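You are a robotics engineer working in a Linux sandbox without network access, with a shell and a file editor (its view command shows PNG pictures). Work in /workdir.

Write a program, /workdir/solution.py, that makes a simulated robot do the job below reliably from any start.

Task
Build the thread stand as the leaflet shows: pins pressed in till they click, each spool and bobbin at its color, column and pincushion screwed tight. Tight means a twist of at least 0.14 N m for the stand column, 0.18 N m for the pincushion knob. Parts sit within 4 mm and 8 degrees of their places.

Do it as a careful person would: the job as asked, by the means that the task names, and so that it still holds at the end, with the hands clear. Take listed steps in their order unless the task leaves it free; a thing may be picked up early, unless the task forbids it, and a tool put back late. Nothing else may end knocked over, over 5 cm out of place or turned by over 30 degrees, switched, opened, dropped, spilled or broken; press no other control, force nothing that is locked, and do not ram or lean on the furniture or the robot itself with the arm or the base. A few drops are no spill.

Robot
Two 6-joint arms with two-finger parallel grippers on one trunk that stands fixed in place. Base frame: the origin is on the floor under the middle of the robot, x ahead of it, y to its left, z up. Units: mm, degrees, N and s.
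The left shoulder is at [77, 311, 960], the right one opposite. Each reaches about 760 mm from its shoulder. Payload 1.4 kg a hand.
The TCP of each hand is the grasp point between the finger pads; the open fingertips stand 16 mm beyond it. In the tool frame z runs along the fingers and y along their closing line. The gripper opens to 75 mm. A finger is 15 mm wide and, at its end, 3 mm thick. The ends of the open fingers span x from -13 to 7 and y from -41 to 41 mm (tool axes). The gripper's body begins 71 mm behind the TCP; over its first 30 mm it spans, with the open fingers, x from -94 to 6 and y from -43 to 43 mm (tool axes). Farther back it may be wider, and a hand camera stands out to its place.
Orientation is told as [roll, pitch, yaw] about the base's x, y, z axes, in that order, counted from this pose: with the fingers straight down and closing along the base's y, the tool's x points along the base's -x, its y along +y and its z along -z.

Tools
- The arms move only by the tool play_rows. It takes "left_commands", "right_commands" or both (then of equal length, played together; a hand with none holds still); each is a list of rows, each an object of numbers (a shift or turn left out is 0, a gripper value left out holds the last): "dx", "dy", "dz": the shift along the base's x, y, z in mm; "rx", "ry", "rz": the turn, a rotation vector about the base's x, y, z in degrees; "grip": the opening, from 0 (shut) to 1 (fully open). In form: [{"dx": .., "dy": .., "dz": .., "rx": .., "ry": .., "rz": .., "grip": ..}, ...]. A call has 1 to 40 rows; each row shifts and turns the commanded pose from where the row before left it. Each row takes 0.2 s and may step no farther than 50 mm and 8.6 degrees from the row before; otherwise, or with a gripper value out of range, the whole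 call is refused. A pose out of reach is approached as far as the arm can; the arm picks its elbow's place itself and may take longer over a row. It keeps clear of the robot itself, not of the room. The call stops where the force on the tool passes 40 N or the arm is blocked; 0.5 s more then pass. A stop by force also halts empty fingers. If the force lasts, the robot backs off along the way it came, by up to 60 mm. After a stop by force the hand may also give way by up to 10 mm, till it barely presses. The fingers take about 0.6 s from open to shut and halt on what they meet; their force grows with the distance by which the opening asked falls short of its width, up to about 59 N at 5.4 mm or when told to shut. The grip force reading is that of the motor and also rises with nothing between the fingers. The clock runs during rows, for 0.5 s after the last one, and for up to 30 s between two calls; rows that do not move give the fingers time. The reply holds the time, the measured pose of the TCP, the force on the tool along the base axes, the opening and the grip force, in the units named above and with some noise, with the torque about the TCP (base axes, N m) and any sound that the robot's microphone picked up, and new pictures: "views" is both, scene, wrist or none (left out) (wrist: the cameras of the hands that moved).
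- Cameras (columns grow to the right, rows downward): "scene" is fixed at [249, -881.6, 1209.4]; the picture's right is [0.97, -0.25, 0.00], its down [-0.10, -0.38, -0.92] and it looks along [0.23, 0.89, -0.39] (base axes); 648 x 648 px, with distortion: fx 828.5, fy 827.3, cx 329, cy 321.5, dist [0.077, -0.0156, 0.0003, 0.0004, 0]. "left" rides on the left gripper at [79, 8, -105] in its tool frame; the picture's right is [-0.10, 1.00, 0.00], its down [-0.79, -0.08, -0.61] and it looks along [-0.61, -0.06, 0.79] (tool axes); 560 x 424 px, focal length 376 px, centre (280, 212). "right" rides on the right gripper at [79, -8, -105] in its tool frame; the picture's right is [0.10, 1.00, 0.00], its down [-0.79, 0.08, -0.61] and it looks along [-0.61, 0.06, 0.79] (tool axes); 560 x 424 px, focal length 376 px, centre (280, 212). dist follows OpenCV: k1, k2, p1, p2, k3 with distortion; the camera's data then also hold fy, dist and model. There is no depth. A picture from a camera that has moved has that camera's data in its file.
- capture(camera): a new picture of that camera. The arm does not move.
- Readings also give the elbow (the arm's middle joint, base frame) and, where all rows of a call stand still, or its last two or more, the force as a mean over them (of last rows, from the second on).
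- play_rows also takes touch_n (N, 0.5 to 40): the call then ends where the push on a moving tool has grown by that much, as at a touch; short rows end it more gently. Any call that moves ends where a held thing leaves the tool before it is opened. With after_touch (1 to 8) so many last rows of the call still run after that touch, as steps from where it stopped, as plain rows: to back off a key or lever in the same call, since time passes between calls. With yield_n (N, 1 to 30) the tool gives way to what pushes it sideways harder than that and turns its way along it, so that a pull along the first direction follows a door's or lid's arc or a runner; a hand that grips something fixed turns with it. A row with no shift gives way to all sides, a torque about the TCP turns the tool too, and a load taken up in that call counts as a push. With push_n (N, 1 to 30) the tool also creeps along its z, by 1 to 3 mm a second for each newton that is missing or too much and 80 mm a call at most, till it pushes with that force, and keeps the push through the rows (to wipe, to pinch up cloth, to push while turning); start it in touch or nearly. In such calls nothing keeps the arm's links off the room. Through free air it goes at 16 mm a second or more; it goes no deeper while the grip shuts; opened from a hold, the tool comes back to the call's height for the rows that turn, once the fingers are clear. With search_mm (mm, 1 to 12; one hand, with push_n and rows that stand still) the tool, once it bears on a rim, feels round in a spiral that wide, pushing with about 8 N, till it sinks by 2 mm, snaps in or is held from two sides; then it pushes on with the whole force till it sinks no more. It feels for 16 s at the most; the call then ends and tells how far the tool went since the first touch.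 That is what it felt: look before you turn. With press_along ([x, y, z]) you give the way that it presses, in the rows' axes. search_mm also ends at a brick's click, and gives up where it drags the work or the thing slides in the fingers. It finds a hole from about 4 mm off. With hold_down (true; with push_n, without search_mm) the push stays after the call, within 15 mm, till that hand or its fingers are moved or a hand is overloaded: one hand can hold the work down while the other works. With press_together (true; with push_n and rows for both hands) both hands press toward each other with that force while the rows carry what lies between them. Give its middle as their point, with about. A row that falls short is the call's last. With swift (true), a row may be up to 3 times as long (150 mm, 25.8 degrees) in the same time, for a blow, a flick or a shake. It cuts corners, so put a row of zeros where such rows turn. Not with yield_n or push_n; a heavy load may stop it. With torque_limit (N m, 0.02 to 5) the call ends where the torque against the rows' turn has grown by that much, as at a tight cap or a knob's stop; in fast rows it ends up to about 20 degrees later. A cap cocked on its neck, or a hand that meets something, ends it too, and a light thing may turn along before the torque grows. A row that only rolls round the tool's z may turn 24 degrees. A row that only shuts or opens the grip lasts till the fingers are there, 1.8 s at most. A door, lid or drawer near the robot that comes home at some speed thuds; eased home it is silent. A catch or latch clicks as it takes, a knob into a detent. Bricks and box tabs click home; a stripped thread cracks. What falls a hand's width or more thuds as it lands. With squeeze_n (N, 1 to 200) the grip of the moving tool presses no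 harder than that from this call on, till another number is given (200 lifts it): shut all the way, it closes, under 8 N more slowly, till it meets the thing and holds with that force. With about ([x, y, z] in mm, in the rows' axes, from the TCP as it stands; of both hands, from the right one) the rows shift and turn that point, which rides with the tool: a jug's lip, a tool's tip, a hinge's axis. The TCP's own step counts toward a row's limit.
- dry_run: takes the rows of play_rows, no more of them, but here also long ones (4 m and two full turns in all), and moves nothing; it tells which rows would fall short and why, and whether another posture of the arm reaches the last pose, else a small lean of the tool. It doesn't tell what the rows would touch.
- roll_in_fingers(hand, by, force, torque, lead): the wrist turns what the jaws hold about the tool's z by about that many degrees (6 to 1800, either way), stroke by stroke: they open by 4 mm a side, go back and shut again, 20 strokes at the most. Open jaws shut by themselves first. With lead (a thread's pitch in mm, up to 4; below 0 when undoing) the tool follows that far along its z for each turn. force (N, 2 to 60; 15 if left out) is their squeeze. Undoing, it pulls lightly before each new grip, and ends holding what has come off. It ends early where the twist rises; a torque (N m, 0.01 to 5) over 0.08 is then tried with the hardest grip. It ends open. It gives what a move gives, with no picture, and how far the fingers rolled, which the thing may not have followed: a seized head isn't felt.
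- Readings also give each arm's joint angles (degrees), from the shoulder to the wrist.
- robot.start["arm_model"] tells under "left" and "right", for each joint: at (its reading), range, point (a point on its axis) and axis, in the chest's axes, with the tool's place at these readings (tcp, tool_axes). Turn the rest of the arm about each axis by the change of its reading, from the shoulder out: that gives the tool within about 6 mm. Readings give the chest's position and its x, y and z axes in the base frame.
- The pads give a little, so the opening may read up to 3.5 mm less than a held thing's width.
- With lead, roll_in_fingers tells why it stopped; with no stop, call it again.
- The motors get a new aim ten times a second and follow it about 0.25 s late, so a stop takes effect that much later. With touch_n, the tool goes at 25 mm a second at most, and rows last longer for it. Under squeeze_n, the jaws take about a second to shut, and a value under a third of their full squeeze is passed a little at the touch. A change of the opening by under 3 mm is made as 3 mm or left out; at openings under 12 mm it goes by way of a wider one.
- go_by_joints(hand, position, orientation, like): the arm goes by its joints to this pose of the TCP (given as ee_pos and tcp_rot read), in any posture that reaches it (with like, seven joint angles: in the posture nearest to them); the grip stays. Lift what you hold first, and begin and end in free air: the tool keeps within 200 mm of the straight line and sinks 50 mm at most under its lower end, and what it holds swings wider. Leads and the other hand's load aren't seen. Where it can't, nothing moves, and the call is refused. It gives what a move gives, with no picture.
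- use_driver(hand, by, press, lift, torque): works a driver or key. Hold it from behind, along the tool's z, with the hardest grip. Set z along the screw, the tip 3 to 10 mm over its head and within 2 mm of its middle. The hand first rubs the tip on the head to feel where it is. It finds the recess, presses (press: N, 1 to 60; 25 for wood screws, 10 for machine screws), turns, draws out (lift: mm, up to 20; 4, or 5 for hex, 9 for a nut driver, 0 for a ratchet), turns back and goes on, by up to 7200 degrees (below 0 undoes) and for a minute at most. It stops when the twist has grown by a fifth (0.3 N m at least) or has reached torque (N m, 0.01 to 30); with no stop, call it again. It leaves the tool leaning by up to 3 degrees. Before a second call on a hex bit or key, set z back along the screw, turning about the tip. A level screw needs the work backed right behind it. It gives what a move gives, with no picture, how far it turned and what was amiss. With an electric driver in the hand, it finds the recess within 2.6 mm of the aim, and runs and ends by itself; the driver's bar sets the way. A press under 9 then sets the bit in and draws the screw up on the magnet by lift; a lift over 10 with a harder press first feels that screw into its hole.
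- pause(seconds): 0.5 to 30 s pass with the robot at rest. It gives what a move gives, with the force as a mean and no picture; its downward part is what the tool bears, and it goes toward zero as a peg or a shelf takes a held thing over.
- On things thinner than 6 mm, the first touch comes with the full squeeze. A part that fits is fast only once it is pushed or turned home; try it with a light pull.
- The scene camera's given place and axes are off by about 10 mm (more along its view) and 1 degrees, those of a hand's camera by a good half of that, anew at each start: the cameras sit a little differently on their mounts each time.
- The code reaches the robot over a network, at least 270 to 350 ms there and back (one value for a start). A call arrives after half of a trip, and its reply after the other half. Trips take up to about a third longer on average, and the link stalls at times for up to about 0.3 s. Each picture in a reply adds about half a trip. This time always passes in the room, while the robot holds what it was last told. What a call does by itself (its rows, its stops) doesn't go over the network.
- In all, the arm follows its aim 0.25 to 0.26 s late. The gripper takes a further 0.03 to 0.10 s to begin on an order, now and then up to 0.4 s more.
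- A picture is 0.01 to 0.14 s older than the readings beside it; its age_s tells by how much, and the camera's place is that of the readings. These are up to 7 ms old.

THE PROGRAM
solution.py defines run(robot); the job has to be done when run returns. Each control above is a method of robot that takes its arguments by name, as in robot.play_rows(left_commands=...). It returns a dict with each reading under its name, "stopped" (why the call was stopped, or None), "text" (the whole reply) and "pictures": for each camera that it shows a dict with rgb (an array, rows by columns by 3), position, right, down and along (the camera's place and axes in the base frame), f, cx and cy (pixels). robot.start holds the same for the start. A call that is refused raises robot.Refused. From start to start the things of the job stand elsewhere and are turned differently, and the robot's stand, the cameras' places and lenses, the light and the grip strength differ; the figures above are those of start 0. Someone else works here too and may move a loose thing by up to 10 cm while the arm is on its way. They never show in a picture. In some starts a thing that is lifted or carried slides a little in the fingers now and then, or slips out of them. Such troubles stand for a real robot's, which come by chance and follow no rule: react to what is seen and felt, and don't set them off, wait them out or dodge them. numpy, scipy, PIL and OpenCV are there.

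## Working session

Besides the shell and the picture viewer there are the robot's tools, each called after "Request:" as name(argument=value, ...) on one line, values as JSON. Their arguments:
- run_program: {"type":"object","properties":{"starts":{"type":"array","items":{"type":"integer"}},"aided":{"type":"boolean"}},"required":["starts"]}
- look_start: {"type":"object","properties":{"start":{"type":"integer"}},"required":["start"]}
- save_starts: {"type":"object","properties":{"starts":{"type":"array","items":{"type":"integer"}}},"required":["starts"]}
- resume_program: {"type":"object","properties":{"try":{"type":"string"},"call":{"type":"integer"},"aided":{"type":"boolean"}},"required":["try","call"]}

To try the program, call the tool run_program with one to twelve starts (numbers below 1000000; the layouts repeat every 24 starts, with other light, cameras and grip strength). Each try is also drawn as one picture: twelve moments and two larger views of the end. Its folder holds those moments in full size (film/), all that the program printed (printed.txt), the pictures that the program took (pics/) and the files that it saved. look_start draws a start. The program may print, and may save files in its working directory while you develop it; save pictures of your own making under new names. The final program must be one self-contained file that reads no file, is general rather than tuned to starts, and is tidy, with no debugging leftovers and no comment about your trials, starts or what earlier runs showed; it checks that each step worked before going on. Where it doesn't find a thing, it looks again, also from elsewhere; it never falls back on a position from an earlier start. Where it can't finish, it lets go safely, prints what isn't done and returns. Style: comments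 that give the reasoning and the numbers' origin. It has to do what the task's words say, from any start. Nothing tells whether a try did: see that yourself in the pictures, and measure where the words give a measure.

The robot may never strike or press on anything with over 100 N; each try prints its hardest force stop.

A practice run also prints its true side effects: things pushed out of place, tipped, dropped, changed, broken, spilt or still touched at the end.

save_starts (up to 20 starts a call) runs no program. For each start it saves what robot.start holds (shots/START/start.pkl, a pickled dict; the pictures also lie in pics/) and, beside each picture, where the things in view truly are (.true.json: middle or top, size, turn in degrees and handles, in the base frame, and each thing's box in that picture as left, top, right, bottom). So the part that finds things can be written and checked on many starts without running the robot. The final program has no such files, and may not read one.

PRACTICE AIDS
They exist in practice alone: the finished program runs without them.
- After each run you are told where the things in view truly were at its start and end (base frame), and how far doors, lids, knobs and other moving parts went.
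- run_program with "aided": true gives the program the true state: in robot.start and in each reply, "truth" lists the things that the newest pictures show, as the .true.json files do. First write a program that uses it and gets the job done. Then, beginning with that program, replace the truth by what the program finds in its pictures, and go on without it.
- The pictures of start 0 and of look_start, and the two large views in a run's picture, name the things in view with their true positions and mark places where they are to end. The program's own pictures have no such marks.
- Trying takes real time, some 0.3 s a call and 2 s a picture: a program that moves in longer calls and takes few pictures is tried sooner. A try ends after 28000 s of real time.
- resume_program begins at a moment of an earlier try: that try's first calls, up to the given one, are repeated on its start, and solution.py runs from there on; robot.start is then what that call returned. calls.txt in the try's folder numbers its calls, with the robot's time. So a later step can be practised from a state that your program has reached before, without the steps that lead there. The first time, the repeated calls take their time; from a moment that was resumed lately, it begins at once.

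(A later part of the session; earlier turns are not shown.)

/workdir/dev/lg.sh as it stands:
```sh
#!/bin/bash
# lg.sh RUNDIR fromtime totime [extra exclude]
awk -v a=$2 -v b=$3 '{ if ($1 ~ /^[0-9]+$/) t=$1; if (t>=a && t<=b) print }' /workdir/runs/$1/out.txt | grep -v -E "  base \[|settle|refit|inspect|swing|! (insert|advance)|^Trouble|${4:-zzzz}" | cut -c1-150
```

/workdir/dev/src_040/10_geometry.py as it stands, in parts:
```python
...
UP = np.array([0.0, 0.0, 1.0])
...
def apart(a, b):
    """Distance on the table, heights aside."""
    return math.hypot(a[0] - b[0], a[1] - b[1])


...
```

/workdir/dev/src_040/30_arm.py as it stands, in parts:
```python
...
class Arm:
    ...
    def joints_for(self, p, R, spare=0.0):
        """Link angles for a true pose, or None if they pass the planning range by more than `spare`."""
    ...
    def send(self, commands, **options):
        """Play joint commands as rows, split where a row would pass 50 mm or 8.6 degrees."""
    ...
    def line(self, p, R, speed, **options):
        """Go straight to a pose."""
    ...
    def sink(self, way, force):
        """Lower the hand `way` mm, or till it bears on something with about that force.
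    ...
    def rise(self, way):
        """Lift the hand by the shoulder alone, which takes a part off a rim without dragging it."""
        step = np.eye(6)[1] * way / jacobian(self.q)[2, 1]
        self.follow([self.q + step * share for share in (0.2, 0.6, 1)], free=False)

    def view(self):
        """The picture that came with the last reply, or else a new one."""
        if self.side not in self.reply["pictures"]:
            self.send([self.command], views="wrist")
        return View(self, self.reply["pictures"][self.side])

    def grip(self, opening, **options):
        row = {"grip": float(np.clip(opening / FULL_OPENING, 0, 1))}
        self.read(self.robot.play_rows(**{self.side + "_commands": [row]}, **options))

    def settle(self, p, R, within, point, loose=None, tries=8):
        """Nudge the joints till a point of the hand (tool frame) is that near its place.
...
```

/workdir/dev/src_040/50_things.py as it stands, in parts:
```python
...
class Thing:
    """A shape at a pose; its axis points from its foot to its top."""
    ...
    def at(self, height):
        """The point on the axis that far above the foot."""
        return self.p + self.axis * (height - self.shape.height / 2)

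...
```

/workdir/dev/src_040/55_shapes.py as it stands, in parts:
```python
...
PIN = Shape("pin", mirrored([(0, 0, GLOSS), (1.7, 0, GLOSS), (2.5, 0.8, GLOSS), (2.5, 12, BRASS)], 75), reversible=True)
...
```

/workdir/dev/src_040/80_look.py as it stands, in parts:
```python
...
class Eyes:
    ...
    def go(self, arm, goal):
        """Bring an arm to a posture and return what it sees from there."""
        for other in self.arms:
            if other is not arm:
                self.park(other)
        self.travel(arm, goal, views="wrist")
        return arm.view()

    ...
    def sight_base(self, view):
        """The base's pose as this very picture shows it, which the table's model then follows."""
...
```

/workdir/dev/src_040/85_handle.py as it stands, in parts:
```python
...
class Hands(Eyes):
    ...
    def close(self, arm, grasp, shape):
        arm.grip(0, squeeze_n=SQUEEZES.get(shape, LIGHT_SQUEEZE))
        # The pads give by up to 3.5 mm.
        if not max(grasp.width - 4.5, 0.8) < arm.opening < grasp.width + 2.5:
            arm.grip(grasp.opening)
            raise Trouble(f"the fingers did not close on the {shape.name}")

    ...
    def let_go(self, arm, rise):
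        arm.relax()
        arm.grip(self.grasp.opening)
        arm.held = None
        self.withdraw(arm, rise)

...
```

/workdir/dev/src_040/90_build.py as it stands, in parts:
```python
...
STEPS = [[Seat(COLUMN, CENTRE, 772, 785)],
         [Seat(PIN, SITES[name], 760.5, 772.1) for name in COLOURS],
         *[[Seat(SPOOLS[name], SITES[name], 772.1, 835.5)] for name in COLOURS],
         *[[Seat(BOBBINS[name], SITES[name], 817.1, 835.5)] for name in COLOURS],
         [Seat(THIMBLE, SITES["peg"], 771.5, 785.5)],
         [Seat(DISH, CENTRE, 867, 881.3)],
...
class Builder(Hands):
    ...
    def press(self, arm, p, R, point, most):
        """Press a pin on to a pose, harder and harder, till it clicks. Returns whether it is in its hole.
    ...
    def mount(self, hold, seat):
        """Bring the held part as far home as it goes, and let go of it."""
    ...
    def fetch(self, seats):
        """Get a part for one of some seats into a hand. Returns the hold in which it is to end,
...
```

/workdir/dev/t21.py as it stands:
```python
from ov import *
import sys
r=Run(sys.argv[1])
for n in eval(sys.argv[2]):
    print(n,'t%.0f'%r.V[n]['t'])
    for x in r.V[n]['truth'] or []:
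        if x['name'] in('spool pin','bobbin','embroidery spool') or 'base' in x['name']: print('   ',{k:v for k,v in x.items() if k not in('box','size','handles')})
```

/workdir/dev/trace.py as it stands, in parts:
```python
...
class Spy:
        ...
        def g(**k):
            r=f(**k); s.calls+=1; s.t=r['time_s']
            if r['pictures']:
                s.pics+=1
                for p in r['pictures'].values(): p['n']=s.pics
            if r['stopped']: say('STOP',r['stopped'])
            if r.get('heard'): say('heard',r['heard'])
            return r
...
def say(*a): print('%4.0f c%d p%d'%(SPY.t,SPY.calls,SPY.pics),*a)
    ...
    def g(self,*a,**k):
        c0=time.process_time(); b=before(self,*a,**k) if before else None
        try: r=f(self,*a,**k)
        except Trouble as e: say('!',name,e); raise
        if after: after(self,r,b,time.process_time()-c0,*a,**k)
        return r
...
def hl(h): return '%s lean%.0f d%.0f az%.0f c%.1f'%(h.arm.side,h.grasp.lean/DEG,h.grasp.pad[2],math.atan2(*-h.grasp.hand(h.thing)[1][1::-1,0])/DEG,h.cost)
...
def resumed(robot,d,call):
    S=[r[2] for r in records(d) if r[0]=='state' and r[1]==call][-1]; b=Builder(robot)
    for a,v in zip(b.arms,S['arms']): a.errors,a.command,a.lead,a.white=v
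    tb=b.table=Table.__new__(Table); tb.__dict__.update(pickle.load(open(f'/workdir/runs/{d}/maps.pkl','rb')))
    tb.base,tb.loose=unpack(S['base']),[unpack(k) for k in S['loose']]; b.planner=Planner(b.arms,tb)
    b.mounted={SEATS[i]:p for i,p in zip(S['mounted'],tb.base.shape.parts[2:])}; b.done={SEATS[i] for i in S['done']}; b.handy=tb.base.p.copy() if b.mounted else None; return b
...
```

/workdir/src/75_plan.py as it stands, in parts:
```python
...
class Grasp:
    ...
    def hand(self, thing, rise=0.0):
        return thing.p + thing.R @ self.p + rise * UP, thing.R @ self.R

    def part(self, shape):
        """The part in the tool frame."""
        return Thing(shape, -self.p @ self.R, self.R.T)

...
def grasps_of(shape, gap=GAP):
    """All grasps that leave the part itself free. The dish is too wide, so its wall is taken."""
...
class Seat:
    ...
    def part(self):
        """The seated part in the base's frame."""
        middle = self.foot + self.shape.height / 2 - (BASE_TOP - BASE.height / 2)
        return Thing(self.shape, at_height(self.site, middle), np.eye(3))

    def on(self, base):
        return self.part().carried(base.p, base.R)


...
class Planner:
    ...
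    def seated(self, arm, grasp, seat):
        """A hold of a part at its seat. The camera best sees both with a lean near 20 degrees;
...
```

```bash
cd /workdir; grep -c "pressed top" runs/0*/out.txt | grep -v ":0"; for f in $(grep -l "pressed top" runs/03[6-9]*/out.txt runs/040*/out.txt); do echo "## $f"; grep -B16 "pressed top" $f | grep -E "push|heard|press |height" | cut -c1-110 | tail -9; done 2>/dev/null | head -120
```

```text
runs/033_start26/out.txt:1
runs/033_start28/out.txt:2
runs/033_start36/out.txt:1
runs/036_start68/out.txt:1
runs/038_start110/out.txt:1
runs/038_start118/out.txt:2
runs/040_start134/out.txt:1
runs/040_start149/out.txt:1
## runs/036_start68/out.txt
1175 c531 p133     push 24 [ 0.5 -0.1 -0.8] [ 1.1  0.3 -0.7] F [2.2 0.  5.7]
1175 c531 p133 press False 9 F [2.2 0.  5.7]
1180 c534 p134 height pin s0.65 t6 3.6
1193 c537 p135 height pin s0.68 t1 3.6
1205 c544 p135 heard snap
1205 c544 p135     push 3 [-2.6  3.   0.4] [0.6 0.8 0.1] F [ 3.6 -1.4  2.8]
1207 c545 p135     push 3 [-2.   2.8  0.5] [ 0.5  0.7 -0.1] F [ 1.1 -0.6  0.6]
1207 c545 p135 press True 2 F [ 1.1 -0.6  0.6]
## runs/038_start110/out.txt
1886 c898 p237     push 15 [ 4.3  2.  -4.4] [ 0.8 -0.4 -0. ] F [ 1.8  0.  17.8]
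1888 c899 p237     push 18 [ 5.6  1.7 -5.5] [ 0.7 -0.7 -0.1] F [ 1.9 -0.8 19.7]
1889 c900 p237     push 21 [ 3.3  2.4 -6.6] [ 1.  -0.3 -0.1] F [ 0.6  0.5 22. ]
1890 c901 p237     push 24 [ 2.8  2.5 -7.1] [ 1.  -0.2 -0.2] F [-0.5  0.8 24. ]
1892 c902 p237     push 27 [  7.7   2.7 -12.1] [ 1.4 -1.   0.9] F [ 0.5  1.4 24.9]
1893 c903 p237     push 30 [  8.9   1.6 -13.3] [ 1.5 -1.3  1. ] F [ 1.2 -2.3 27.3]
1894 c904 p237     push 30 [11.7 -5.2 -4.4] [ 0.5 -2.4  0.6] F [-1.1  0.4  8. ]
1894 c904 p237 press False 11 F [-1.1  0.4  8. ]
A pin was pressed as hard as the arm can, but no click was heard.
## runs/038_start118/out.txt
1991 c1040 p245 height pin s0.50 t3 3.4
2006 c1049 p245     push 3 [ 1.3 -3.9  6.3] [-0.5 -1.  -0.2] F [ 4.8 -1.5  4. ]
2007 c1050 p245     push 6 [-0.  -3.5  5. ] [-0.6 -0.8  0.4] F [-1.3  0.5  8.8]
2008 c1051 p245     push 9 [-0.5 -2.8  3.6] [-0.4 -0.6  0.1] F [-4.3  0.3 11.5]
2009 c1052 p245     push 12 [-0.7 -2.3  2.9] [-0.3 -0.5 -0.1] F [-2.  -0.7 14.1]
2011 c1053 p245 heard snap
2011 c1053 p245     push 15 [-0.5 -1.9 -1.8] [-0.1 -0.4 -0.1] F [-1.5 -0.3 17.7]
2012 c1054 p245     push 15 [ 0.9 -4.1  0.4] [-0.4 -0.9 -0.2] F [ 4.4 -2.2  5.9]
2012 c1054 p245 press True 6 F [ 4.4 -2.2  5.9]
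## runs/040_start134/out.txt
1275 c561 p162     push 27 [ 3.9  1.  -7.2] [ 0.6 -0.7  0.2] F [ 0.   1.1 26.5]
1276 c562 p162     push 30 [ 3.6  1.2 -7.5] [ 0.7 -0.7  0.2] F [ 0.2  0.9 29.8]
1278 c563 p162     push 30 [ 6.6 -0.5  1.2] [ 0.  -1.6  0.3] F [-1.9  1.   7.7]
1278 c563 p162 press False 11 F [-1.9  1.   7.7]
1280 c564 p163 height pin None
1301 c577 p163     push 3 [4.4 3.7 3.1] [ 0.2 -0.6  0.1] F [ 3.3 -1.2  3.1]
1302 c578 p163     push 3 [4.6 3.5 3.4] [ 0.2 -0.8  0.2] F [ 0.7 -1.7  2. ]
1302 c578 p163 press False 2 F [ 0.7 -1.7  2. ]
A pin was pressed as hard as the arm can, but no click was heard.
## runs/040_start149/out.txt
1241 c537 p145     push 15 [ 2.9 -0.8  1.3] [-0.1 -0.6  0.1] F [-1.5 -0.2 18.5]
1243 c538 p145     push 18 [ 3.2 -0.5  1.1] [ 0.  -0.6  0.1] F [-1.8 -0.4 21.1]
1244 c539 p145     push 21 [ 1.7  0.5 -0.4] [ 0.2 -0.4  0.2] F [-2.  -1.5 23.2]
1245 c540 p145     push 24 [ 1.4  0.9 -1.1] [ 0.2 -0.4  0.1] F [ 0.3 -1.8 27.2]
1246 c541 p145     push 27 [ 0.2  1.6 -5.4] [ 0.5 -0.   0.2] F [-0.7 -1.4 29.4]
1248 c542 p145     push 30 [ 0.1  1.9 -5.8] [0.6 0.1 0.2] F [-1.1  0.  31.4]
1250 c543 p145     push 30 [ 3.3 -2.2  3. ] [-0.5 -0.8  0.1] F [-0.3 -0.4  6.3]
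1250 c543 p145 press False 11 F [-0.3 -0.4  6.3]
A pin was pressed as hard as the arm can, but no click was heard.
```

```bash
cd /workdir; cat dev/y2.py; cat dev/build.py; cd dev; python t21.py 040_start149 '[142,146]' | grep -E "pin|base|^[0-9]" | cut -c1-160; python t21.py 040_start134 '[160,165]' | grep -E "pin|base|^[0-9]"| cut -c1-160; python t21.py 037_start68 '[10,11]' | grep -E "pin|base|^[0-9]"| cut -c1-160;  python t21.py 038_start118 '[245,247]' | grep -E "pin|base|^[0-9]"| cut -c1-160
```

```text
@dev
def run(robot):
    b=resumed(robot,'038_start118',201)
    for k in range(2): b.persist(b.advance,[x for x in STEPS[1] if x not in b.done],tries=2)
"""build.py [tail.py] : src/*.py -> solution.py (with a development tail if given)"""
import glob,sys
s=''.join(open(f).read() for f in sorted(glob.glob('/workdir/src/*.py')))
for t in sys.argv[1:]: s+='\n\n'+open(t).read()
open('/workdir/solution.py','w').write(s); compile(s,'solution.py','exec')
142 t1147
    {'name': 'thread stand base', 'centre': [452.0, 3.0, 767.0], 'yaw': -21.0, 'tilt': 0, 'foot_top_z': [750.0, 785.0]}
    {'name': 'spool pin', 'centre': [417.0, 47.0, 802.0], 'yaw': -53.0, 'tilt': 179, 'foot_top_z': [764.0, 839.0]}
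    {'name': 'spool pin', 'centre': [473.0, 56.0, 798.0], 'yaw': 121.0, 'tilt': 0, 'foot_top_z': [760.0, 835.0]}
    {'name': 'spool pin', 'centre': [509.0, 12.0, 798.0], 'yaw': 115.0, 'tilt': 0, 'foot_top_z': [760.0, 835.0]}
146 t1252
    {'name': 'thread stand base', 'centre': [453.0, 3.0, 767.0], 'yaw': -21.0, 'tilt': 0, 'foot_top_z': [750.0, 785.0]}
    {'name': 'spool pin', 'centre': [418.0, 46.0, 802.0], 'yaw': -49.0, 'tilt': 178, 'foot_top_z': [764.0, 839.0]}
    {'name': 'spool pin', 'centre': [473.0, 56.0, 798.0], 'yaw': 121.0, 'tilt': 0, 'foot_top_z': [760.0, 835.0]}
    {'name': 'spool pin', 'centre': [509.0, 11.0, 798.0], 'yaw': 115.0, 'tilt': 0, 'foot_top_z': [760.0, 835.0]}
160 t1201
    {'name': 'thread stand base', 'centre': [418.0, 129.0, 767.0], 'yaw': 160.0, 'tilt': 0, 'foot_top_z': [750.0, 785.0]}
    {'name': 'spool pin', 'centre': [475.0, 138.0, 802.0], 'yaw': 19.0, 'tilt': 179, 'foot_top_z': [764.0, 839.0]}
    {'name': 'spool pin', 'centre': [382.0, 173.0, 798.0], 'yaw': 110.0, 'tilt': 0, 'foot_top_z': [760.0, 835.0]}
    {'name': 'spool pin', 'centre': [399.0, 75.0, 798.0], 'yaw': 124.0, 'tilt': 0, 'foot_top_z': [760.0, 835.0]}
165 t1312
    {'name': 'thread stand base', 'centre': [419.0, 129.0, 767.0], 'yaw': 160.0, 'tilt': 0, 'foot_top_z': [750.0, 785.0]}
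    {'name': 'spool pin', 'centre': [476.0, 140.0, 802.0], 'yaw': 25.0, 'tilt': 177, 'foot_top_z': [765.0, 840.0]}
    {'name': 'spool pin', 'centre': [382.0, 173.0, 798.0], 'yaw': 110.0, 'tilt': 0, 'foot_top_z': [760.0, 835.0]}
    {'name': 'spool pin', 'centre': [399.0, 75.0, 798.0], 'yaw': 124.0, 'tilt': 0, 'foot_top_z': [760.0, 835.0]}
    {'name': 'spool pin', 'centre': [362.0, 119.0, 798.0], 'yaw': 107.0, 'tilt': 0, 'foot_top_z': [760.0, 835.0]}
10 t1033
    {'name': 'thread stand base', 'centre': [419.0, 104.0, 767.0], 'yaw': -169.0, 'tilt': 0, 'foot_top_z': [750.0, 785.0]}
    {'name': 'spool pin', 'centre': [462.0, 142.0, 798.0], 'yaw': 89.0, 'tilt': 0, 'foot_top_z': [760.0, 835.0]}
    {'name': 'spool pin', 'centre': [474.0, 85.0, 803.0], 'yaw': -103.0, 'tilt': 179, 'foot_top_z': [766.0, 841.0]}
    {'name': 'spool pin', 'centre': [523.0, -140.0, 799.0], 'yaw': 95.0, 'tilt': 0, 'foot_top_z': [762.0, 837.0]}
11 t1042
    {'name': 'thread stand base', 'centre': [419.0, 104.0, 767.0], 'yaw': -169.0, 'tilt': 0, 'foot_top_z': [750.0, 785.0]}
    {'name': 'spool pin', 'centre': [462.0, 142.0, 798.0], 'yaw': 89.0, 'tilt': 0, 'foot_top_z': [760.0, 835.0]}
    {'name': 'spool pin', 'centre': [474.0, 86.0, 798.0], 'yaw': -102.0, 'tilt': 179, 'foot_top_z': [760.0, 835.0]}
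    {'name': 'spool pin', 'centre': [523.0, -140.0, 799.0], 'yaw': 95.0, 'tilt': 0, 'foot_top_z': [762.0, 837.0]}
245 t1991
    {'name': 'thread stand base', 'centre': [474.0, 125.0, 767.0], 'yaw': -18.0, 'tilt': 0, 'foot_top_z': [750.0, 785.0]}
    {'name': 'spool pin', 'centre': [530.0, 136.0, 804.0], 'yaw': 176.0, 'tilt': 178, 'foot_top_z': [767.0, 842.0]}
    {'name': 'spool pin', 'centre': [572.0, 55.0, 752.0], 'yaw': -7.0, 'tilt': 90, 'foot_top_z': [749.0, 756.0]}
    {'name': 'spool pin', 'centre': [492.0, 179.0, 798.0], 'yaw': 119.0, 'tilt': 0, 'foot_top_z': [760.0, 835.0]}
247 t2018
    {'name': 'thread stand base', 'centre': [474.0, 125.0, 767.0], 'yaw': -18.0, 'tilt': 0, 'foot_top_z': [750.0, 785.0]}
    {'name': 'spool pin', 'centre': [529.0, 136.0, 797.0], 'yaw': 177.0, 'tilt': 179, 'foot_top_z': [760.0, 835.0]}
    {'name': 'spool pin', 'centre': [572.0, 55.0, 752.0], 'yaw': -7.0, 'tilt': 90, 'foot_top_z': [749.0, 756.0]}
    {'name': 'spool pin', 'centre': [492.0, 179.0, 798.0], 'yaw': 119.0, 'tilt': 0, 'foot_top_z': [760.0, 835.0]}
```

```bash
cd /workdir; cat src/75_plan.py | sed -n 1,300p
```

```text
# ---------------------------------------------------------------------------
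# Planning: how to hold a part, where to set it down between, and how to get there
# ---------------------------------------------------------------------------

# For each shape: the heights over its foot at which it can be gripped, with its widths there;
# how far from the TCP toward the fingers' ends that may be; and how much it may lean when
# it is set down (degrees; less than half of what would tip it over).
GRIPS = {COLUMN: ({88: 24.8, 62: 20.6}, (0, 8), 0), PIN: ({61: 5.0, 45: 5.0}, (0,), 0),
         THIMBLE: ({13: 17.0}, (5, 10, 12), 15), DISH: ({10.5: 4.0}, (11,), 0),
         CUSHION: ({26: 43.0}, (3, 9), 8), STUD: ({8: 7.8}, (10, 12), 0)}
GRIPS.update({shape: ({34: 27.0, 25: 27.0}, (0, 7), 13) for shape in SPOOLS.values()})
GRIPS.update({shape: ({7.5: 20.0}, (10, 12), 25) for shape in BOBBINS.values()})
# Open fingers leave this much on each side of a part, or half of it where nothing else will do.
GAP = 7.0
# Ways are weighed so that 1 is a slight drawback. Up to this much, none better is sought.
HANDY = 3.0
# With the TCP this high, the fingers pass over a spool or the pincushion that has been moved unseen.
OVERHEAD = 835.0


class Grasp:
    """The hand's pose in a part's frame. It leans by `lean`, camera side down."""

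    def __init__(self, shape, lean, height, depth, side=0.0, gap=GAP):
        widths = GRIPS[shape][0]
        self.lean, self.width, self.gap = lean, widths.get(height, 0.0), gap
        self.opening = self.width + 2 * gap
        # The fingers widen toward their backs, which have to clear the dish's wall, or the rack behind the thimble.
        self.pad = np.array([-3.0 if shape in (DISH, THIMBLE) else 0.0, 0.0, depth])
        self.R = tool_rotation(0, lean)
        self.p = np.array([0.0, side, height - shape.height / 2]) - self.R @ self.pad
        # A pin tips easily between the very ends of the fingers.
        self.cost = (0.3 if shape is PIN else 0.04) * depth + 0.3 * (height != max(widths))

    def hand(self, thing, rise=0.0):
        return thing.p + thing.R @ self.p + rise * UP, thing.R @ self.R

    def part(self, shape):
        """The part in the tool frame."""
        return Thing(shape, -self.p @ self.R, self.R.T)

    def as_seen(self, held):
        """This grasp as it has turned out, from the part's pose in the tool frame."""
        grasp = copy.copy(self)
        grasp.p, grasp.R = -held.p @ held.R, held.R.T
        return grasp


@functools.lru_cache(None)
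def grasps_of(shape, gap=GAP):
    """All grasps that leave the part itself free. The dish is too wide, so its wall is taken."""
    def depths(lean):
        # A lying pin is so low that only the fingers' lowest corners reach past its middle.
        if shape is PIN and abs(math.sin(lean)) > 0.65:
            return 0, FINGER_APEX[2] - (PIN.radius - 6 * abs(math.cos(lean))) / abs(math.sin(lean))
        return GRIPS[shape][1]

    grasps = [Grasp(shape, lean, *rest, gap) for lean in np.arange(-174, 181, 6) * DEG
              for rest in itertools.product(GRIPS[shape][0], depths(lean), (-37.0, 37.0) if shape is DISH else (0.0,))]
    return [grasp for grasp in grasps if hand_distance((shape.surface - grasp.p) @ grasp.R, grasp.opening).min() > 1]


class Hold:
    """An arm that grips a thing; the thing's frame is spun about its axis to face the hand.
    The hand comes from, and leaves to, `rise` mm straight above."""

    def __init__(self, arm, grasp, thing, rise, cost):
        self.arm, self.grasp, self.thing, self.rise, self.cost = arm, grasp, thing, rise, cost


class Seat:
    """A part's place on the base: the site, the height of its foot there, and the height
    at which that foot meets the hole or spike that takes it."""

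    def __init__(self, shape, site, foot, entry):
        self.shape, self.site, self.foot, self.entry = shape, site, foot, entry

    def part(self):
        """The seated part in the base's frame."""
        middle = self.foot + self.shape.height / 2 - (BASE_TOP - BASE.height / 2)
        return Thing(self.shape, at_height(self.site, middle), np.eye(3))

    def on(self, base):
        return self.part().carried(base.p, base.R)


def strain(q):
    """Grows as joints near the ends of their ranges, where no room is left to correct.
    A nearly stretched elbow runs out of reach long before that."""
    slack = np.minimum(q - JOINT_LOW, JOINT_HIGH - q)
    return (1.5 * (np.maximum(1 - slack / (12 * DEG), 0) ** 2).sum() + 0.15 * q[4] ** 2 + 0.08 * q[5] ** 2
            + 2.5 * max(1 - (q[2] - JOINT_LOW[2]) / (30 * DEG), 0) ** 2)


def aims(arm, target, distances, azimuths, tilts, rolls):
    """For each way to turn the hand (degrees), its (joint angles, eye) that see a target from these distances."""
    outward = math.atan2(*(target - arm.root)[1::-1])
    # The fingers leave the picture free between 8 and 31 degrees from the tool's z.
    ray = np.array([-math.sin(21 * DEG), 0, math.cos(21 * DEG)])
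    for azimuth, tilt, roll in itertools.product(azimuths, tilts, rolls):
        R = tool_rotation(outward + azimuth * DEG, tilt * DEG, roll * DEG)
        eyes = [target - R @ ray * distance for distance in distances]
        yield [(q, eye) for eye in eyes if (q := arm.joints_for(eye - R @ arm.lens()[0], R)) is not None]


class Planner:
    def __init__(self, arms, table):
        self.arms, self.table = arms, table
        # The hand's poses in which a pick has come to nothing.
        self.failed = []

    # -- Holds

    def cost(self, arm, grasp, thing, rise, obstacles):
        """What speaks against a hand's way down to a thing, or None if it cannot be done."""
        p, R = grasp.hand(thing)
        # Fingers may come very near the ground, since touching it does no harm. The body may not,
        # least of all where the fingers have to touch it: 4 degrees of lean lower it by 9 mm.
        corners = p + hand_corners(grasp.opening) @ R.T
        low = min(self.table.headroom(corners[:40]), self.table.headroom(corners[40:]) - (9 if thing.shape is PIN else 4))
        if low < (-1.5 if thing.shape is PIN else 0):
            return None
        down = arm.joints_for(p, R)
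        up = None if down is None else arm.joints_for(p + rise * UP, R)
        if up is None:
            return None
        room = 12.0
        for height in np.linspace(0, rise, int(rise / 25) + 2):
            room = min(room, self.table.elbow_room(p + height * UP, R, grasp.opening, obstacles))
            if room < grasp.gap - 4:
                return None
        # A finger that comes down 3 mm off should not land on the rack or on a board's edge either.
        astray = (corners[:24, None] + [(3, 0, 0), (-3, 0, 0), (0, 3, 0), (0, -3, 0)]).reshape(-1, 3)
        return (max(strain(down), strain(up)) + 4 * (1 - room / 12) ** 2 + 0.6 * max(0, 1 - low / 3)
                + 1.5 * (self.table.headroom(astray) < -2)
                + 3 * sum(norm(p - place) < 20 and norm(turn_of(R @ turned.T)) < 16 * DEG for place, turned in self.failed)
                + self.blindness(arm, p + 0.5 * rise * UP, R, thing.p, obstacles))

    def blindness(self, arm, p, R, target, obstacles):
        """Grows with the share of a target's surroundings that the rack or other things hide from the camera."""
        points = target + np.array([(0, 0, 0), (0, 0, 18), (9, 0, 9), (-9, 0, 9), (0, 9, 9), (0, -9, 9)])
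        eye = p + R @ arm.lens()[0]
        rays = points + (eye - points) * np.linspace(0.04, 0.4, 10)[:, None, None]
        hidden = (rays[..., 2] < self.table.relief[cell_of(rays)]).any(0)
        for thing in obstacles:
            if 30 < apart(thing.p, target) < 170 and thing.shape is not PIN:
                hidden |= thing.covers(points, eye)
        return 3 * hidden.mean()

    def obstacles(self, thing):
        return [other for other in self.table.fitted() + self.table.loose
                if apart(other.p, thing.p) < 330 and (other.shape is not thing.shape or norm(other.p - thing.p) > 1)]

    def hold(self, arm, grasp, thing, rise=None, leans=(0.0,)):
        """The best way for an arm to hold a thing by a grasp, or None.

        With leans, the thing rests on its rim instead, to be set down so.
        """
        obstacles, best = self.obstacles(thing), None
        tilt = angle(thing.axis, UP)
        outward = math.atan2(*(thing.p - arm.root)[1::-1])
        bearing = math.atan2(*thing.axis[1::-1]) if math.sin(tilt) > 0.02 else outward
        frames, spins = [rot_z(bearing) @ rot_y(tilt)], np.arange(-180, 180, 12) * DEG
        if thing.shape.reversible and tilt > 45 * DEG:
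            frames.append(frames[0] @ rot_x(math.pi))
        if math.sin(tilt) > 0.85:
            # The fingers close about level on a lying part.
            spins = spins[abs(np.sin(spins)) < 0.42]
        top = thing.p[2] + thing.shape.rest_height(math.pi - tilt)
        for frame, lean, spin in itertools.product(frames, leans, spins):
            R = frame @ rot_z(spin) @ rot_y(lean)
            if R[2] @ grasp.R[:, 2] > -0.25:
                continue
            spun = Thing(thing.shape, thing.p, R)
            spun.p[2] += thing.shape.rest_height(angle(spun.axis, UP)) - thing.shape.rest_height(tilt)
            # The fingers' ends are 16 mm beyond the TCP, and start 12 mm over the thing.
            height = rise or max(28, top + 28 - grasp.hand(spun)[0][2])
            cost = self.cost(arm, grasp, spun, height, obstacles)
            if cost is not None and (best is None or cost + 3 * abs(lean) < best.cost):
                best = Hold(arm, grasp, spun, height, cost + 3 * abs(lean))
        return best

    def seated(self, arm, grasp, seat):
        """A hold of a part at its seat. The camera best sees both with a lean near 20 degrees;
        beyond 36 it looks too flatly along the base."""
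        if not -13 * DEG < grasp.lean < 70 * DEG:
            return None
        hold = self.hold(arm, grasp, seat.on(self.table.base), rise=seat.entry - seat.foot + 25)
        if hold:
            # The picture ends 8 degrees from the tool's z, so a long part's foot may leave it.
            x, _, z = grasp.part(seat.shape).at(0) - arm.lens()[0]
            hold.cost += max(15 - math.atan2(-x, z) / DEG, 0) ** 2 / 9
            hold.cost += ((grasp.lean / DEG - 20) / 22) ** 2 + (max(grasp.lean / DEG - 36, 0) / 8) ** 2
            # The more the hand leans, the more its soft wrist gives when it presses.
            hold.cost += (seat.shape is PIN) * min(max(grasp.lean / DEG - 24, 0) / 2, 5)
        return hold

    # -- Routes

    def free_places(self, arm, thing, count):
        """Places on bare, level ground that an arm reaches with ease, well off other things."""
        room = np.minimum(room_in(self.table.bare & (self.table.relief == self.table.level)), self.table.inland - 25)
        for other in self.table.things():
            if other is not thing:
                room = np.minimum(room, cells_from(other.p) - (other.shape.size if other.axis[2] < 0.9
                                                               else other.shape.radius) - 12)
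        need = thing.shape.size + 4
        score = np.minimum(room - need, 25) - 0.25 * abs(cells_from(arm.root) - 375) - 0.02 * cells_from(thing.p)
        score[room < need] = -np.inf
        places = []
        while len(places) < count and score.max() > -np.inf:
            cell = np.unravel_index(score.argmax(), score.shape)
            places.append(np.array([MAP_X[cell], MAP_Y[cell], self.table.level[cell]]))
            score[cells_from(places[-1]) < 90] = -np.inf
        return places

    def route(self, thing, seats, detours, gap=GAP):
        """The best way of a thing to one of some seats: its cost and its first move (pick, put, seat), or None.

        If no one grasp serves both ends, the thing is set down between, upright or lying
        another way round, and the seat is None.
        """
        # One move more is worth this much. A pin is hard to pick up once it lies.
        shape, detour = thing.shape, 20 if thing.shape is PIN else 3
        leans = tuple(np.unique(np.array([-1, 0, 1]) * GRIPS[shape][2] * DEG))
        pick = functools.lru_cache(None)(self.hold)
        put = functools.lru_cache(None)(functools.partial(self.hold, leans=leans))
        seated = functools.lru_cache(None)(self.seated)

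        def moves(start, finish, end):
            """The cheapest move from a start to an end, in a list that is empty if there is none."""
            found = [(first.cost + last.cost + grasp.cost, first, last, end)
                     for arm in self.arms if apart(start.p, arm.root) < 720 for grasp in grasps_of(shape, gap)
                     if (first := pick(arm, grasp, start)) and (last := finish(arm, grasp, end))]
            return sorted(found, key=lambda move: move[0])[:1]

        places = [place for arm in self.arms for place in self.free_places(arm, thing, 3)]
        places.sort(key=lambda place: apart(place, thing.p))
        upright = [resting(shape, place, place[2]) for place in places if shape is not PIN]
        tilt = {THIMBLE: 94, CUSHION: 65}.get(shape, 90) * DEG
        lying = [resting(shape, place, place[2], tilt, bearing * DEG) for place in places[:3] if shape is not DISH
                 for bearing in range(0, 180 if shape.reversible else 360, 30)]

        @functools.lru_cache(None)
        def best(start, detours):
            """(cost, pick, put, seat) of the cheapest way found with so many detours at most."""
            # The hardest of the handy seats comes first, since each part that is fitted is in the way of the next.
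            ways = [move for seat in seats for move in moves(start, seated, seat)]
            ways = sorted(ways, key=lambda way: -way[0] if way[0] < HANDY else way[0])[:1]
            for rest in (upright + lying) * (detours > 0):
                if ways and ways[0][0] < (detour + 1.5) * (1 if rest.axis[2] > 0.9 and len(ways) == 1 else 2):
                    break
                for cost, first, last, _ in moves(start, put, rest) if rest is not start else ():
                    if onward := best(rest, detours - 1):
                        ways = sorted(ways + [(cost + detour + onward[0], first, last, None)], key=lambda way: way[0])
            return ways[0] if ways else None

        return next(filter(None, (best(thing, count) for count in detours)), None)

    def plan(self, thing, seats, may_turn):
        """How far to turn the base clockwise first, and the first move of a thing after that."""
        table = self.table
        column = next((part for part in table.fitted() if part.shape is COLUMN and may_turn), None)
        for gap in (GAP, GAP / 2):
            ways = [(way[0], 0.0, *way[1:])] if (way := self.route(thing, seats, (1, 2), gap)) else []
            # A turn may bring a standing part's seat nearer, or free a part that lies on the base.
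            if (way is None or way[0] > HANDY and thing.axis[2] > 0.7) and column and self.stroke(column)[0]:
                detours = (int(way is None and apart(thing.p, table.base.p) < BASE.radius),)
                for by in np.arange(30, 360, 30) * DEG:
                    table.move_base(CENTRE, -by)
                    if other := self.route(thing, seats, detours, gap):
                        ways.append((other[0] + 1.5 + 0.3 * by, by, *other[1:]))
                    table.move_base(CENTRE, by)
                    if other and ways[-1][0] < HANDY:
                        break
            if ways:
                return min(ways, key=lambda way: way[0])[1:]
        raise Trouble(f"there is no way to bring the {thing.shape.name} to its place")

    def stroke(self, thing):
        """The hold that begins the longest clockwise turn of an upright thing, and that angle."""
        obstacles, best, step = self.obstacles(thing), (-np.inf, None, 0.0), 6 * DEG
        for arm, grasp in itertools.product(self.arms[::-1], grasps_of(thing.shape)):
            if not 5 * DEG < grasp.lean < 50 * DEG or grasp.width < 24:
                continue
            outward, run = math.atan2(*(thing.p - arm.root)[1::-1]), []
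            for spin in outward + np.arange(-20, 21) * step:
                spun = Thing(thing.shape, thing.p, rot_z(spin))
                cost = self.cost(arm, grasp, spun, 12, obstacles)
                run = [] if cost is None or cost > 2.2 else run + [cost]
                # A steep hand turns the part with its roll joint, which keeps the axis steadiest.
                sweep = min(len(run) - 1, 22) * step
                worth = sweep - 0.8 * grasp.lean - 0.3 * grasp.cost - 0.2 * np.mean(run[-23:] or [0])
                if sweep > 0 and worth > best[0] and self.cost(arm, grasp, spun, 45, obstacles) is not None:
                    best = (worth, Hold(arm, grasp, spun, 45, -worth), sweep)
        return best[1:]

    def nearer_base(self):
```

```bash
cd /workdir; cat > dev/y5.py <<'E'
def show(b,arm,tag):
    arm.send([arm.command],views="wrist"); arm.view()
    say('TRUTH',tag,[(x['centre'],x['tilt']) for x in arm.reply['truth'] if x['name']=='spool pin' and apart(np.array(x['centre']),np.array([417,47,0]))<25],arm.clicked)
@dev
def run(robot):
    b=resumed(robot,'040_start149',437)
    hold,seat=b.fetch([x for x in STEPS[1] if x not in b.done])
    v=b.mount(hold,seat); show(b,hold.arm,'mounted')
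    if seat in b.done: return
    holds=[b.planner.seated(arm,g,seat) for arm in b.arms for g in grasps_of(PIN) if not g.pad[2]]
    hold=min(filter(None,holds),key=lambda h:h.cost+h.grasp.cost); arm,g=hold.arm,hold.grasp; b.grasp=g; say(hl(hold))
    arm.grip(g.opening); view=b.go(arm,arm.joints_for(*g.hand(hold.thing,hold.rise)))
    p,R=g.hand(Thing(PIN,seat.on(b.sight_base(view)).p,hold.thing.R))
    arm.line(p+4*UP,R,25); arm.settle(p+4*UP,R,1.4,g.pad,tries=6); b.close(arm,g,PIN); show(b,arm,'gripped')
    foot=g.part(PIN).at(0)
    b.press(arm,p,R,foot,24); show(b,arm,'pressed')
    if not arm.clicked:
        arm.rise(5); show(b,arm,'risen'); b.press(arm,p,R,foot,24); show(b,arm,'pressed 2')
    if not arm.clicked:
        arm.rise(12); show(b,arm,'risen'); arm.sink(14,3.5); show(b,arm,'sunk'); b.press(arm,p,R,foot,24); show(b,arm,'pressed 3')
    b.let_go(arm,40); show(b,arm,'end')
E
python dev/build.py dev/trace.py dev/y5.py
```

```text
(no output)
```

Request:
resume_program(try="040_start149", call=437, aided=true)

```text
start 149: the program ran to its end; ended at 1180 s after 59 calls; force stops 0; side effects: none; picture: runs/041_start149/film.png
truly, at the start (base frame, mm): thread stand base middle [620.0, 9.0, 767.0], turned 16.0 degrees; embroidery spool middle [648.0, 288.0, 772.0], turned 16.0 degrees; bobbin middle [480.0, 240.0, 764.0], turned 90.0 degrees; embroidery spool middle [525.0, 214.0, 780.0], turned 135.0 degrees; bobbin middle [516.0, 337.0, 764.0], turned 100.0 degrees; embroidery spool middle [629.0, 185.0, 780.0], turned -37.0 degrees; bobbin middle [495.0, 421.0, 756.0], turned 83.0 degrees; embroidery spool middle [593.0, 422.0, 772.0], turned -53.0 degrees; bobbin middle [454.0, 321.0, 764.0], turned 72.0 degrees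; embroidery spool middle [589.0, 233.0, 780.0], turned 16.0 degrees; bobbin middle [492.0, 167.0, 764.0], turned 34.0 degrees; notions dish middle [448.0, -151.0, 765.0], turned -131.0 degrees; thimble middle [544.0, -374.0, 769.0], turned 179.0 degrees; spool pin middle [568.0, -191.0, 799.0], turned 88.0 degrees; spool pin middle [566.0, -228.0, 799.0], turned 88.0 degrees; spool pin middle [565.0, -265.0, 799.0], turned 88.0 degrees
truly, at the end (base frame, mm): thread stand base middle [452.0, 3.0, 767.0], turned -21.0 degrees; embroidery spool middle [648.0, 288.0, 772.0], turned 16.0 degrees; bobbin middle [480.0, 240.0, 764.0], turned 90.0 degrees; embroidery spool middle [525.0, 214.0, 780.0], turned 135.0 degrees; bobbin middle [516.0, 337.0, 764.0], turned 100.0 degrees; embroidery spool middle [629.0, 185.0, 780.0], turned -37.0 degrees; bobbin middle [495.0, 421.0, 756.0], turned 83.0 degrees; embroidery spool middle [593.0, 422.0, 772.0], turned -53.0 degrees; bobbin middle [454.0, 321.0, 764.0], turned 72.0 degrees; embroidery spool middle [589.0, 233.0, 780.0], turned 16.0 degrees; bobbin middle [492.0, 167.0, 764.0], turned 34.0 degrees; notions dish middle [448.0, -152.0, 765.0], turned -131.0 degrees; thimble middle [543.0, -375.0, 769.0], turned 179.0 degrees; spool pin middle [416.0, 46.0, 798.0], turned -57.0 degrees; spool pin middle [473.0, 56.0, 798.0], turned 121.0 degrees; spool pin middle [509.0, 12.0, 798.0], turned 115.0 degrees
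```

```bash
cd /workdir; dev/lg.sh 041_start149 1100 1400 "close|held d"
```

```text
1111 c21 p6   sink 19.8: [  2.9   1.1 -10.7] in 4 F [-2.8 -3.7  6.5]
1112 c22 p7   depth 2.3 bel 769.3 true 772.0 t177
1112 c22 p7   bears pin 2.3
1134 c35 p8   sink 12.0: [ -0.5  -0.5 -13.3] in 8 F [-2.  -1.   6.2]
1135 c36 p9   depth 5.3 bel 766.4 true 766.0 t178
1137 c37 p9     push 3 [1.3 1.7 5.8] [ 0.3 -0.7  0.1] F [-1.1 -1.9  7.8]
1138 c38 p9     push 6 [1.2 2.  3.7] [ 0.7 -1.1  0.3] F [-2.3 -0.3  9.6]
1140 c39 p9     push 9 [1.6 2.6 2.6] [ 0.9 -1.2  0.4] F [-2.2 -0.8 11.2]
1141 c40 p9     push 9 [4.5 1.9 5.5] [ 1.2 -1.8 -0. ] F [-2.  -0.5  3.8]
1141 c40 p9 press False 4 F [-2.  -0.5  3.8]
1141 c40 p9   lowered True 6.1 bel 765.7 true 764.0 t178
1141 c40 p9 inserted pin
1147 c44 p11 TRUTH mounted [([417.0, 47.0, 802.0], 179)] False
1147 c44 p11 left lean18 d0 az-48 c0.0
1167 c50 p13 TRUTH gripped [([417.0, 47.0, 802.0], 180)] False
1168 c51 p13     push 3 [0.3 0.3 3. ] [-0.3 -0.1  0.2] F [0.4 0.3 8. ]
1170 c52 p13     push 6 [0.2 0.4 2.4] [-0.  -0.3 -0.3] F [0.9 0.5 9. ]
1171 c53 p13 heard snap
1171 c53 p13     push 9 [ 0.1  0.5 -2.3] [ 0.2 -0.4 -0.4] F [-0.3  0.2 11.4]
1172 c54 p13     push 9 [ 0.5 -0.4 -1.5] [ 0.1 -0.5 -0.5] F [0.2 1.3 3.4]
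1172 c54 p13 press True 4 F [0.2 1.3 3.4]
1174 c55 p14 TRUTH pressed [([417.0, 47.0, 798.0], 179)] True
1180 c59 p16 TRUTH end [([416.0, 46.0, 798.0], 179)] True
1180 c59 p16 END real 147 cpu 6
```

```bash
cd /workdir; f(){ echo "## $1"; grep -n "press False" runs/040_start$1/out.txt | cut -d: -f1 | while read l; do sed -n "$((l-9)),$((l+9))p" runs/040_start$1/out.txt | grep -v -E "  base \[|! (insert|advance)|^Trouble|settle" | cut -c1-120; echo; done; }; f 142; f 144; f 140 | head -90
```

```text
## 142
 752 c300 p92   held d [ 0.3 -0.   0.1] turn [-0.1  0.   0. ] s0.70 e33  w 3.6
 762 c306 p92   sink 11.1: [ -1.4  -1.3 -10.9] in 6 F [-4.8 -3.5  4.6]
 763 c307 p93   held d [-1.5  0.3 -0.6] turn [-0.6 -0.   0.3] s0.64 e29  w 3.6
 763 c307 p93   depth 3.0 bel 768.2 true 768.0 t4
 765 c308 p93     push 3 [4.7 4.  5.1] [ 0.8 -0.7 -0.3] F [2.2 0.4 8.8]
 766 c309 p93     push 3 [6.6 4.7 6.3] [ 1.  -1.  -0.4] F [ 0.4 -1.   4.2]
 766 c309 p93 press False 2 F [ 0.4 -1.   4.2]
 766 c309 p93   lowered False 5.3 bel 765.9 true 764.0 t1
 767 c310 p94   held d [-1.3  0.  -0.5] turn [-0.1  0.   0. ] s0.69 e32  w 3.6
 767 c310 p94   held d [ 0.1 -0.1  0.1] turn [-0.3  0.   0.2] s0.67 e28  w 3.6
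 767 c310 p94 ! bearing_aim the pin has tipped in the fingers
 770 c311 p95 ===== pin

## 144
 606 c227 p68   held d [ 3.9 -0.2  1.3] turn [-0.4  0.   0.2] s0.63 e30  w 3.7
 606 c227 p68   depth 3.1 bel 769.3 true 772.0 t1
 608 c228 p68     push 3 [0.9 0.6 8.4] [-0.3 -0.2 -0.1] F [-0.1 -0.4 11.7]
 609 c229 p68     push 6 [ 0.7 -0.5  7.7] [-0.5 -0.2 -0. ] F [-0.7  0.5 13.2]
 610 c230 p68     push 9 [ 0.6 -0.9  7.2] [-0.4 -0.3  0.1] F [-3.2 -0.7 15.8]
 612 c231 p68     push 12 [ 0.3 -1.3  6.8] [-0.5 -0.3 -0.1] F [-2.4  0.9 19.7]
 613 c232 p68     push 15 [ 0.2 -1.7  6.3] [-0.7 -0.2 -0. ] F [-3.4 -0.3 21.2]
 614 c233 p68     push 15 [1.7 0.1 9.1] [-0.1 -0.5 -0.1] F [-0.3  1.6  4.5]
 614 c233 p68 press False 6 F [-0.3  1.6  4.5]
 614 c233 p68   lowered False 2.5 bel 769.9 true 772.0 t0
 615 c234 p69   held d [ 4.1 -0.2  1.4] turn [-0.3  0.   0.2] s0.59 e28  w 3.7
 615 c234 p69   held d [0.3 0.4 0.1] turn [ 0.3 -0.  -0.2] s0.60 e27  w 3.7
 615 c234 p69 ! bearing_aim the pin has tipped in the fingers
 617 c235 p70 ===== pin

## 140
1249 c561 p142     push 3 [0.8 1.6 6.6] [ 0.4 -0.3  0.1] F [ 1.5  2.3 10.5]
1250 c562 p142     push 6 [1.2 0.8 5.7] [ 0.8 -0.4  0.6] F [ 1.   2.5 12.6]
1252 c563 p142     push 9 [0.2 1.4 5. ] [ 0.6 -0.4 -0.1] F [ 1.3  0.6 16.5]
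1253 c564 p142     push 12 [-0.1  1.   4.1] [ 0.4 -0.5 -0.4] F [-1.3 -1.  16.6]
1254 c565 p142     push 15 [-0.3  1.1  3.2] [ 0.5 -0.3 -0.5] F [-1.4 -1.6 19.5]
1255 c566 p142     push 18 [-0.6  1.1  2.1] [ 0.7  0.1 -0.3] F [-1.5 -0.7 22.1]
1257 c567 p142     push 21 [-1.4  0.4 -1.7] [ 0.4  0.5 -0.5] F [-3.6 -4.  26.5]
1258 c568 p142     push 24 [-2.8 -0.8 -6.3] [ 0.1  0.8 -0.3] F [-0.2 -0.6 26.7]
1260 c569 p142     push 24 [ 75.1  67.  107. ] [ 13.2 -13.8  -0.5] F [-0.8 -1.7  0.2]
1260 c569 p142 press False 9 F [-0.8 -1.7  0.2]
1260 c569 p142   lowered True -95.4 
1260 c569 p142 inserted pin
1263 c571 p142 ! send the right arm was stopped: row 2 (row 2: the arm is stretched; short by 40.0 mm and 5.0 degrees)
1263 c571 p142 ===== pin
1274 c573 p143 height pin None

1408 c654 p159   held d [1.  0.2 0.4] turn [ 0.1 -0.  -0. ] s0.54 e19  w 4.0
1408 c654 p159   depth 3.1 
1410 c655 p159     push 3 [0.5 0.5 8.3] [ 0.  -0.1  0.2] F [0.6 0.2 9.5]
1411 c656 p159     push 6 [-0.  -0.   7.5] [-0.  -0.2  0.2] F [-1.2 -0.8 13.2]
1413 c657 p159     push 9 [-0.4 -0.2  6.8] [-0.  -0.2  0.3] F [ 0.2 -0.9 18. ]
1414 c658 p159     push 12 [-0.7 -0.3  6.1] [-0.2 -0.2  0.2] F [-2.  -2.2 19. ]
1415 c659 p159     push 15 [-1.2 -0.4  5.3] [0.1 0.2 0.3] F [-2.1 -1.9 21.9]
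1417 c660 p159     push 15 [0.5 1.7 9. ] [ 0.5 -0.1  0.3] F [-1.6 -0.9  5.7]
1417 c660 p159 press False 6 F [-1.6 -0.9  5.7]
1417 c660 p159   lowered False 2.6 
1418 c661 p160   held d [ 1.1 -0.   0.4] turn [-0.1  0.   0.1] s0.52 e19  w 4.0
1418 c661 p160   held d [0.2 0.2 0. ] turn [-0.1  0.   0.1] s0.51 e17  w 4.0
1418 c661 p160   bears pin 3.1
1435 c673 p161   held d [1.5 0.3 0.5] turn [ 0.1 -0.  -0.1] s0.48 e17  w 4.0
```

```bash
cd /workdir; sed -n '/^ 550 c186/,/^ 613 /p' runs/040_start149/out.txt | grep -v -E "! (insert|advance)|^Trouble" | cut -c1-130; cd dev; python ov.py 040_start149 '[63,64,65,66,67,68]' 3 500 130
```

```text
 550 c186 p59   base [454.6  -3.  762. ] d [-0.6  0.6  0.5] yaw-0.8 s0.58 e98
 550 c186 p59 height column s0.82 t0 0.6
 550 c186 p59 checked column 0.6 looks 0
 550 c186 p59 ===== pin
 558 c188 p61 inspect pin [ 568.9 -198.   799.1] -> pin [ 568.6 -197.7  799.6] t0 s0.75 e118 cpu1
 558 c188 p61 route  right lean24 d0 az11 c0.0 -> right lean24 d0 az35 c1.0 [509.1  15.  798. ] t0 SEAT gap 7.0 cpu3
 567 c190 p62   refit 1 d [-0.1  0.1 -0.1] s0.79 e63
 567 c190 p62   refit 3 d [ 0.1  0.1 -0.2] s0.76 e179
 569 c191 p63   refit 1 d [ 1.4  0.6 -0.8] s0.78 e63
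 569 c191 p63   refit 4 d [ 0.2  0.3 -0.3] s0.76 e241
 571 c192 p63   settle 1.0 in 0
 572 c193 p63   close 3.9 57.7
 575 c194 p64   held d [2.2 0.1 0.7] turn [-0.1  0.   0. ] s0.92 e46  w 3.9
 579 c195 p65   base [453.9  -3.4 763.1] d [-0.7 -0.4  1.6] yaw+3.1 s0.57 e48
 579 c195 p65   held d [2.3 0.  0.7] turn [-0.1  0.   0. ] s0.89 e45  w 3.9
 579 c195 p65   base [453.9  -3.4 763.1] d [0.  0.  1.6] yaw+2.0 s0.55 e47
 583 c197 p65   settle 0.5 in 1
 593 c203 p65   sink 22.3: [ -2.4  -0.5 -15.3] in 6 F [-1.  -0.8  7.7]
 594 c204 p66   held d [2.3 0.  0.7] turn [-0.1  0.   0. ] s0.89 e45  w 3.9
 594 c204 p66   base [453.4  -3.  761.5] d [-0.5  0.4  0. ] yaw-14.7 s0.76 e71
 594 c204 p66   depth 3.3 bel 768.4 true 772.0 t4
 594 c204 p66   held d [-14.1  -0.1   2.5] turn [ -2.7 -35.9   1.6] s0.31 e8 SLID w 3.9
 594 c204 p66 ! bearing_aim the pin has tipped in the fingers
 594 c204 p66 ===== pin
 601 c205 p67   base [453.7  -3.7 761.9] d [ 0.3 -0.7  0.4] yaw-0.0 s0.82 e180
 601 c205 p67   held d [ 0.5 -0.5  0.3] turn [-0.6  0.  -0.1] s0.44 e16  w 3.9
 601 c205 p67   base [453.7  -3.7 761.9] d [0.  0.  0.4] yaw-0.0 s0.82 e180
 603 c206 p67   settle 1.3 in 0
 612 c211 p67   sink 19.4: [ -4.9  -5.1 -19.4] in 5 F [-0.9 -1.7  1.2]
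 613 c212 p68   held d [ 2.3 -0.   1.2] turn [-0.2  0.  -0. ] s0.49 e20  w 3.9
```

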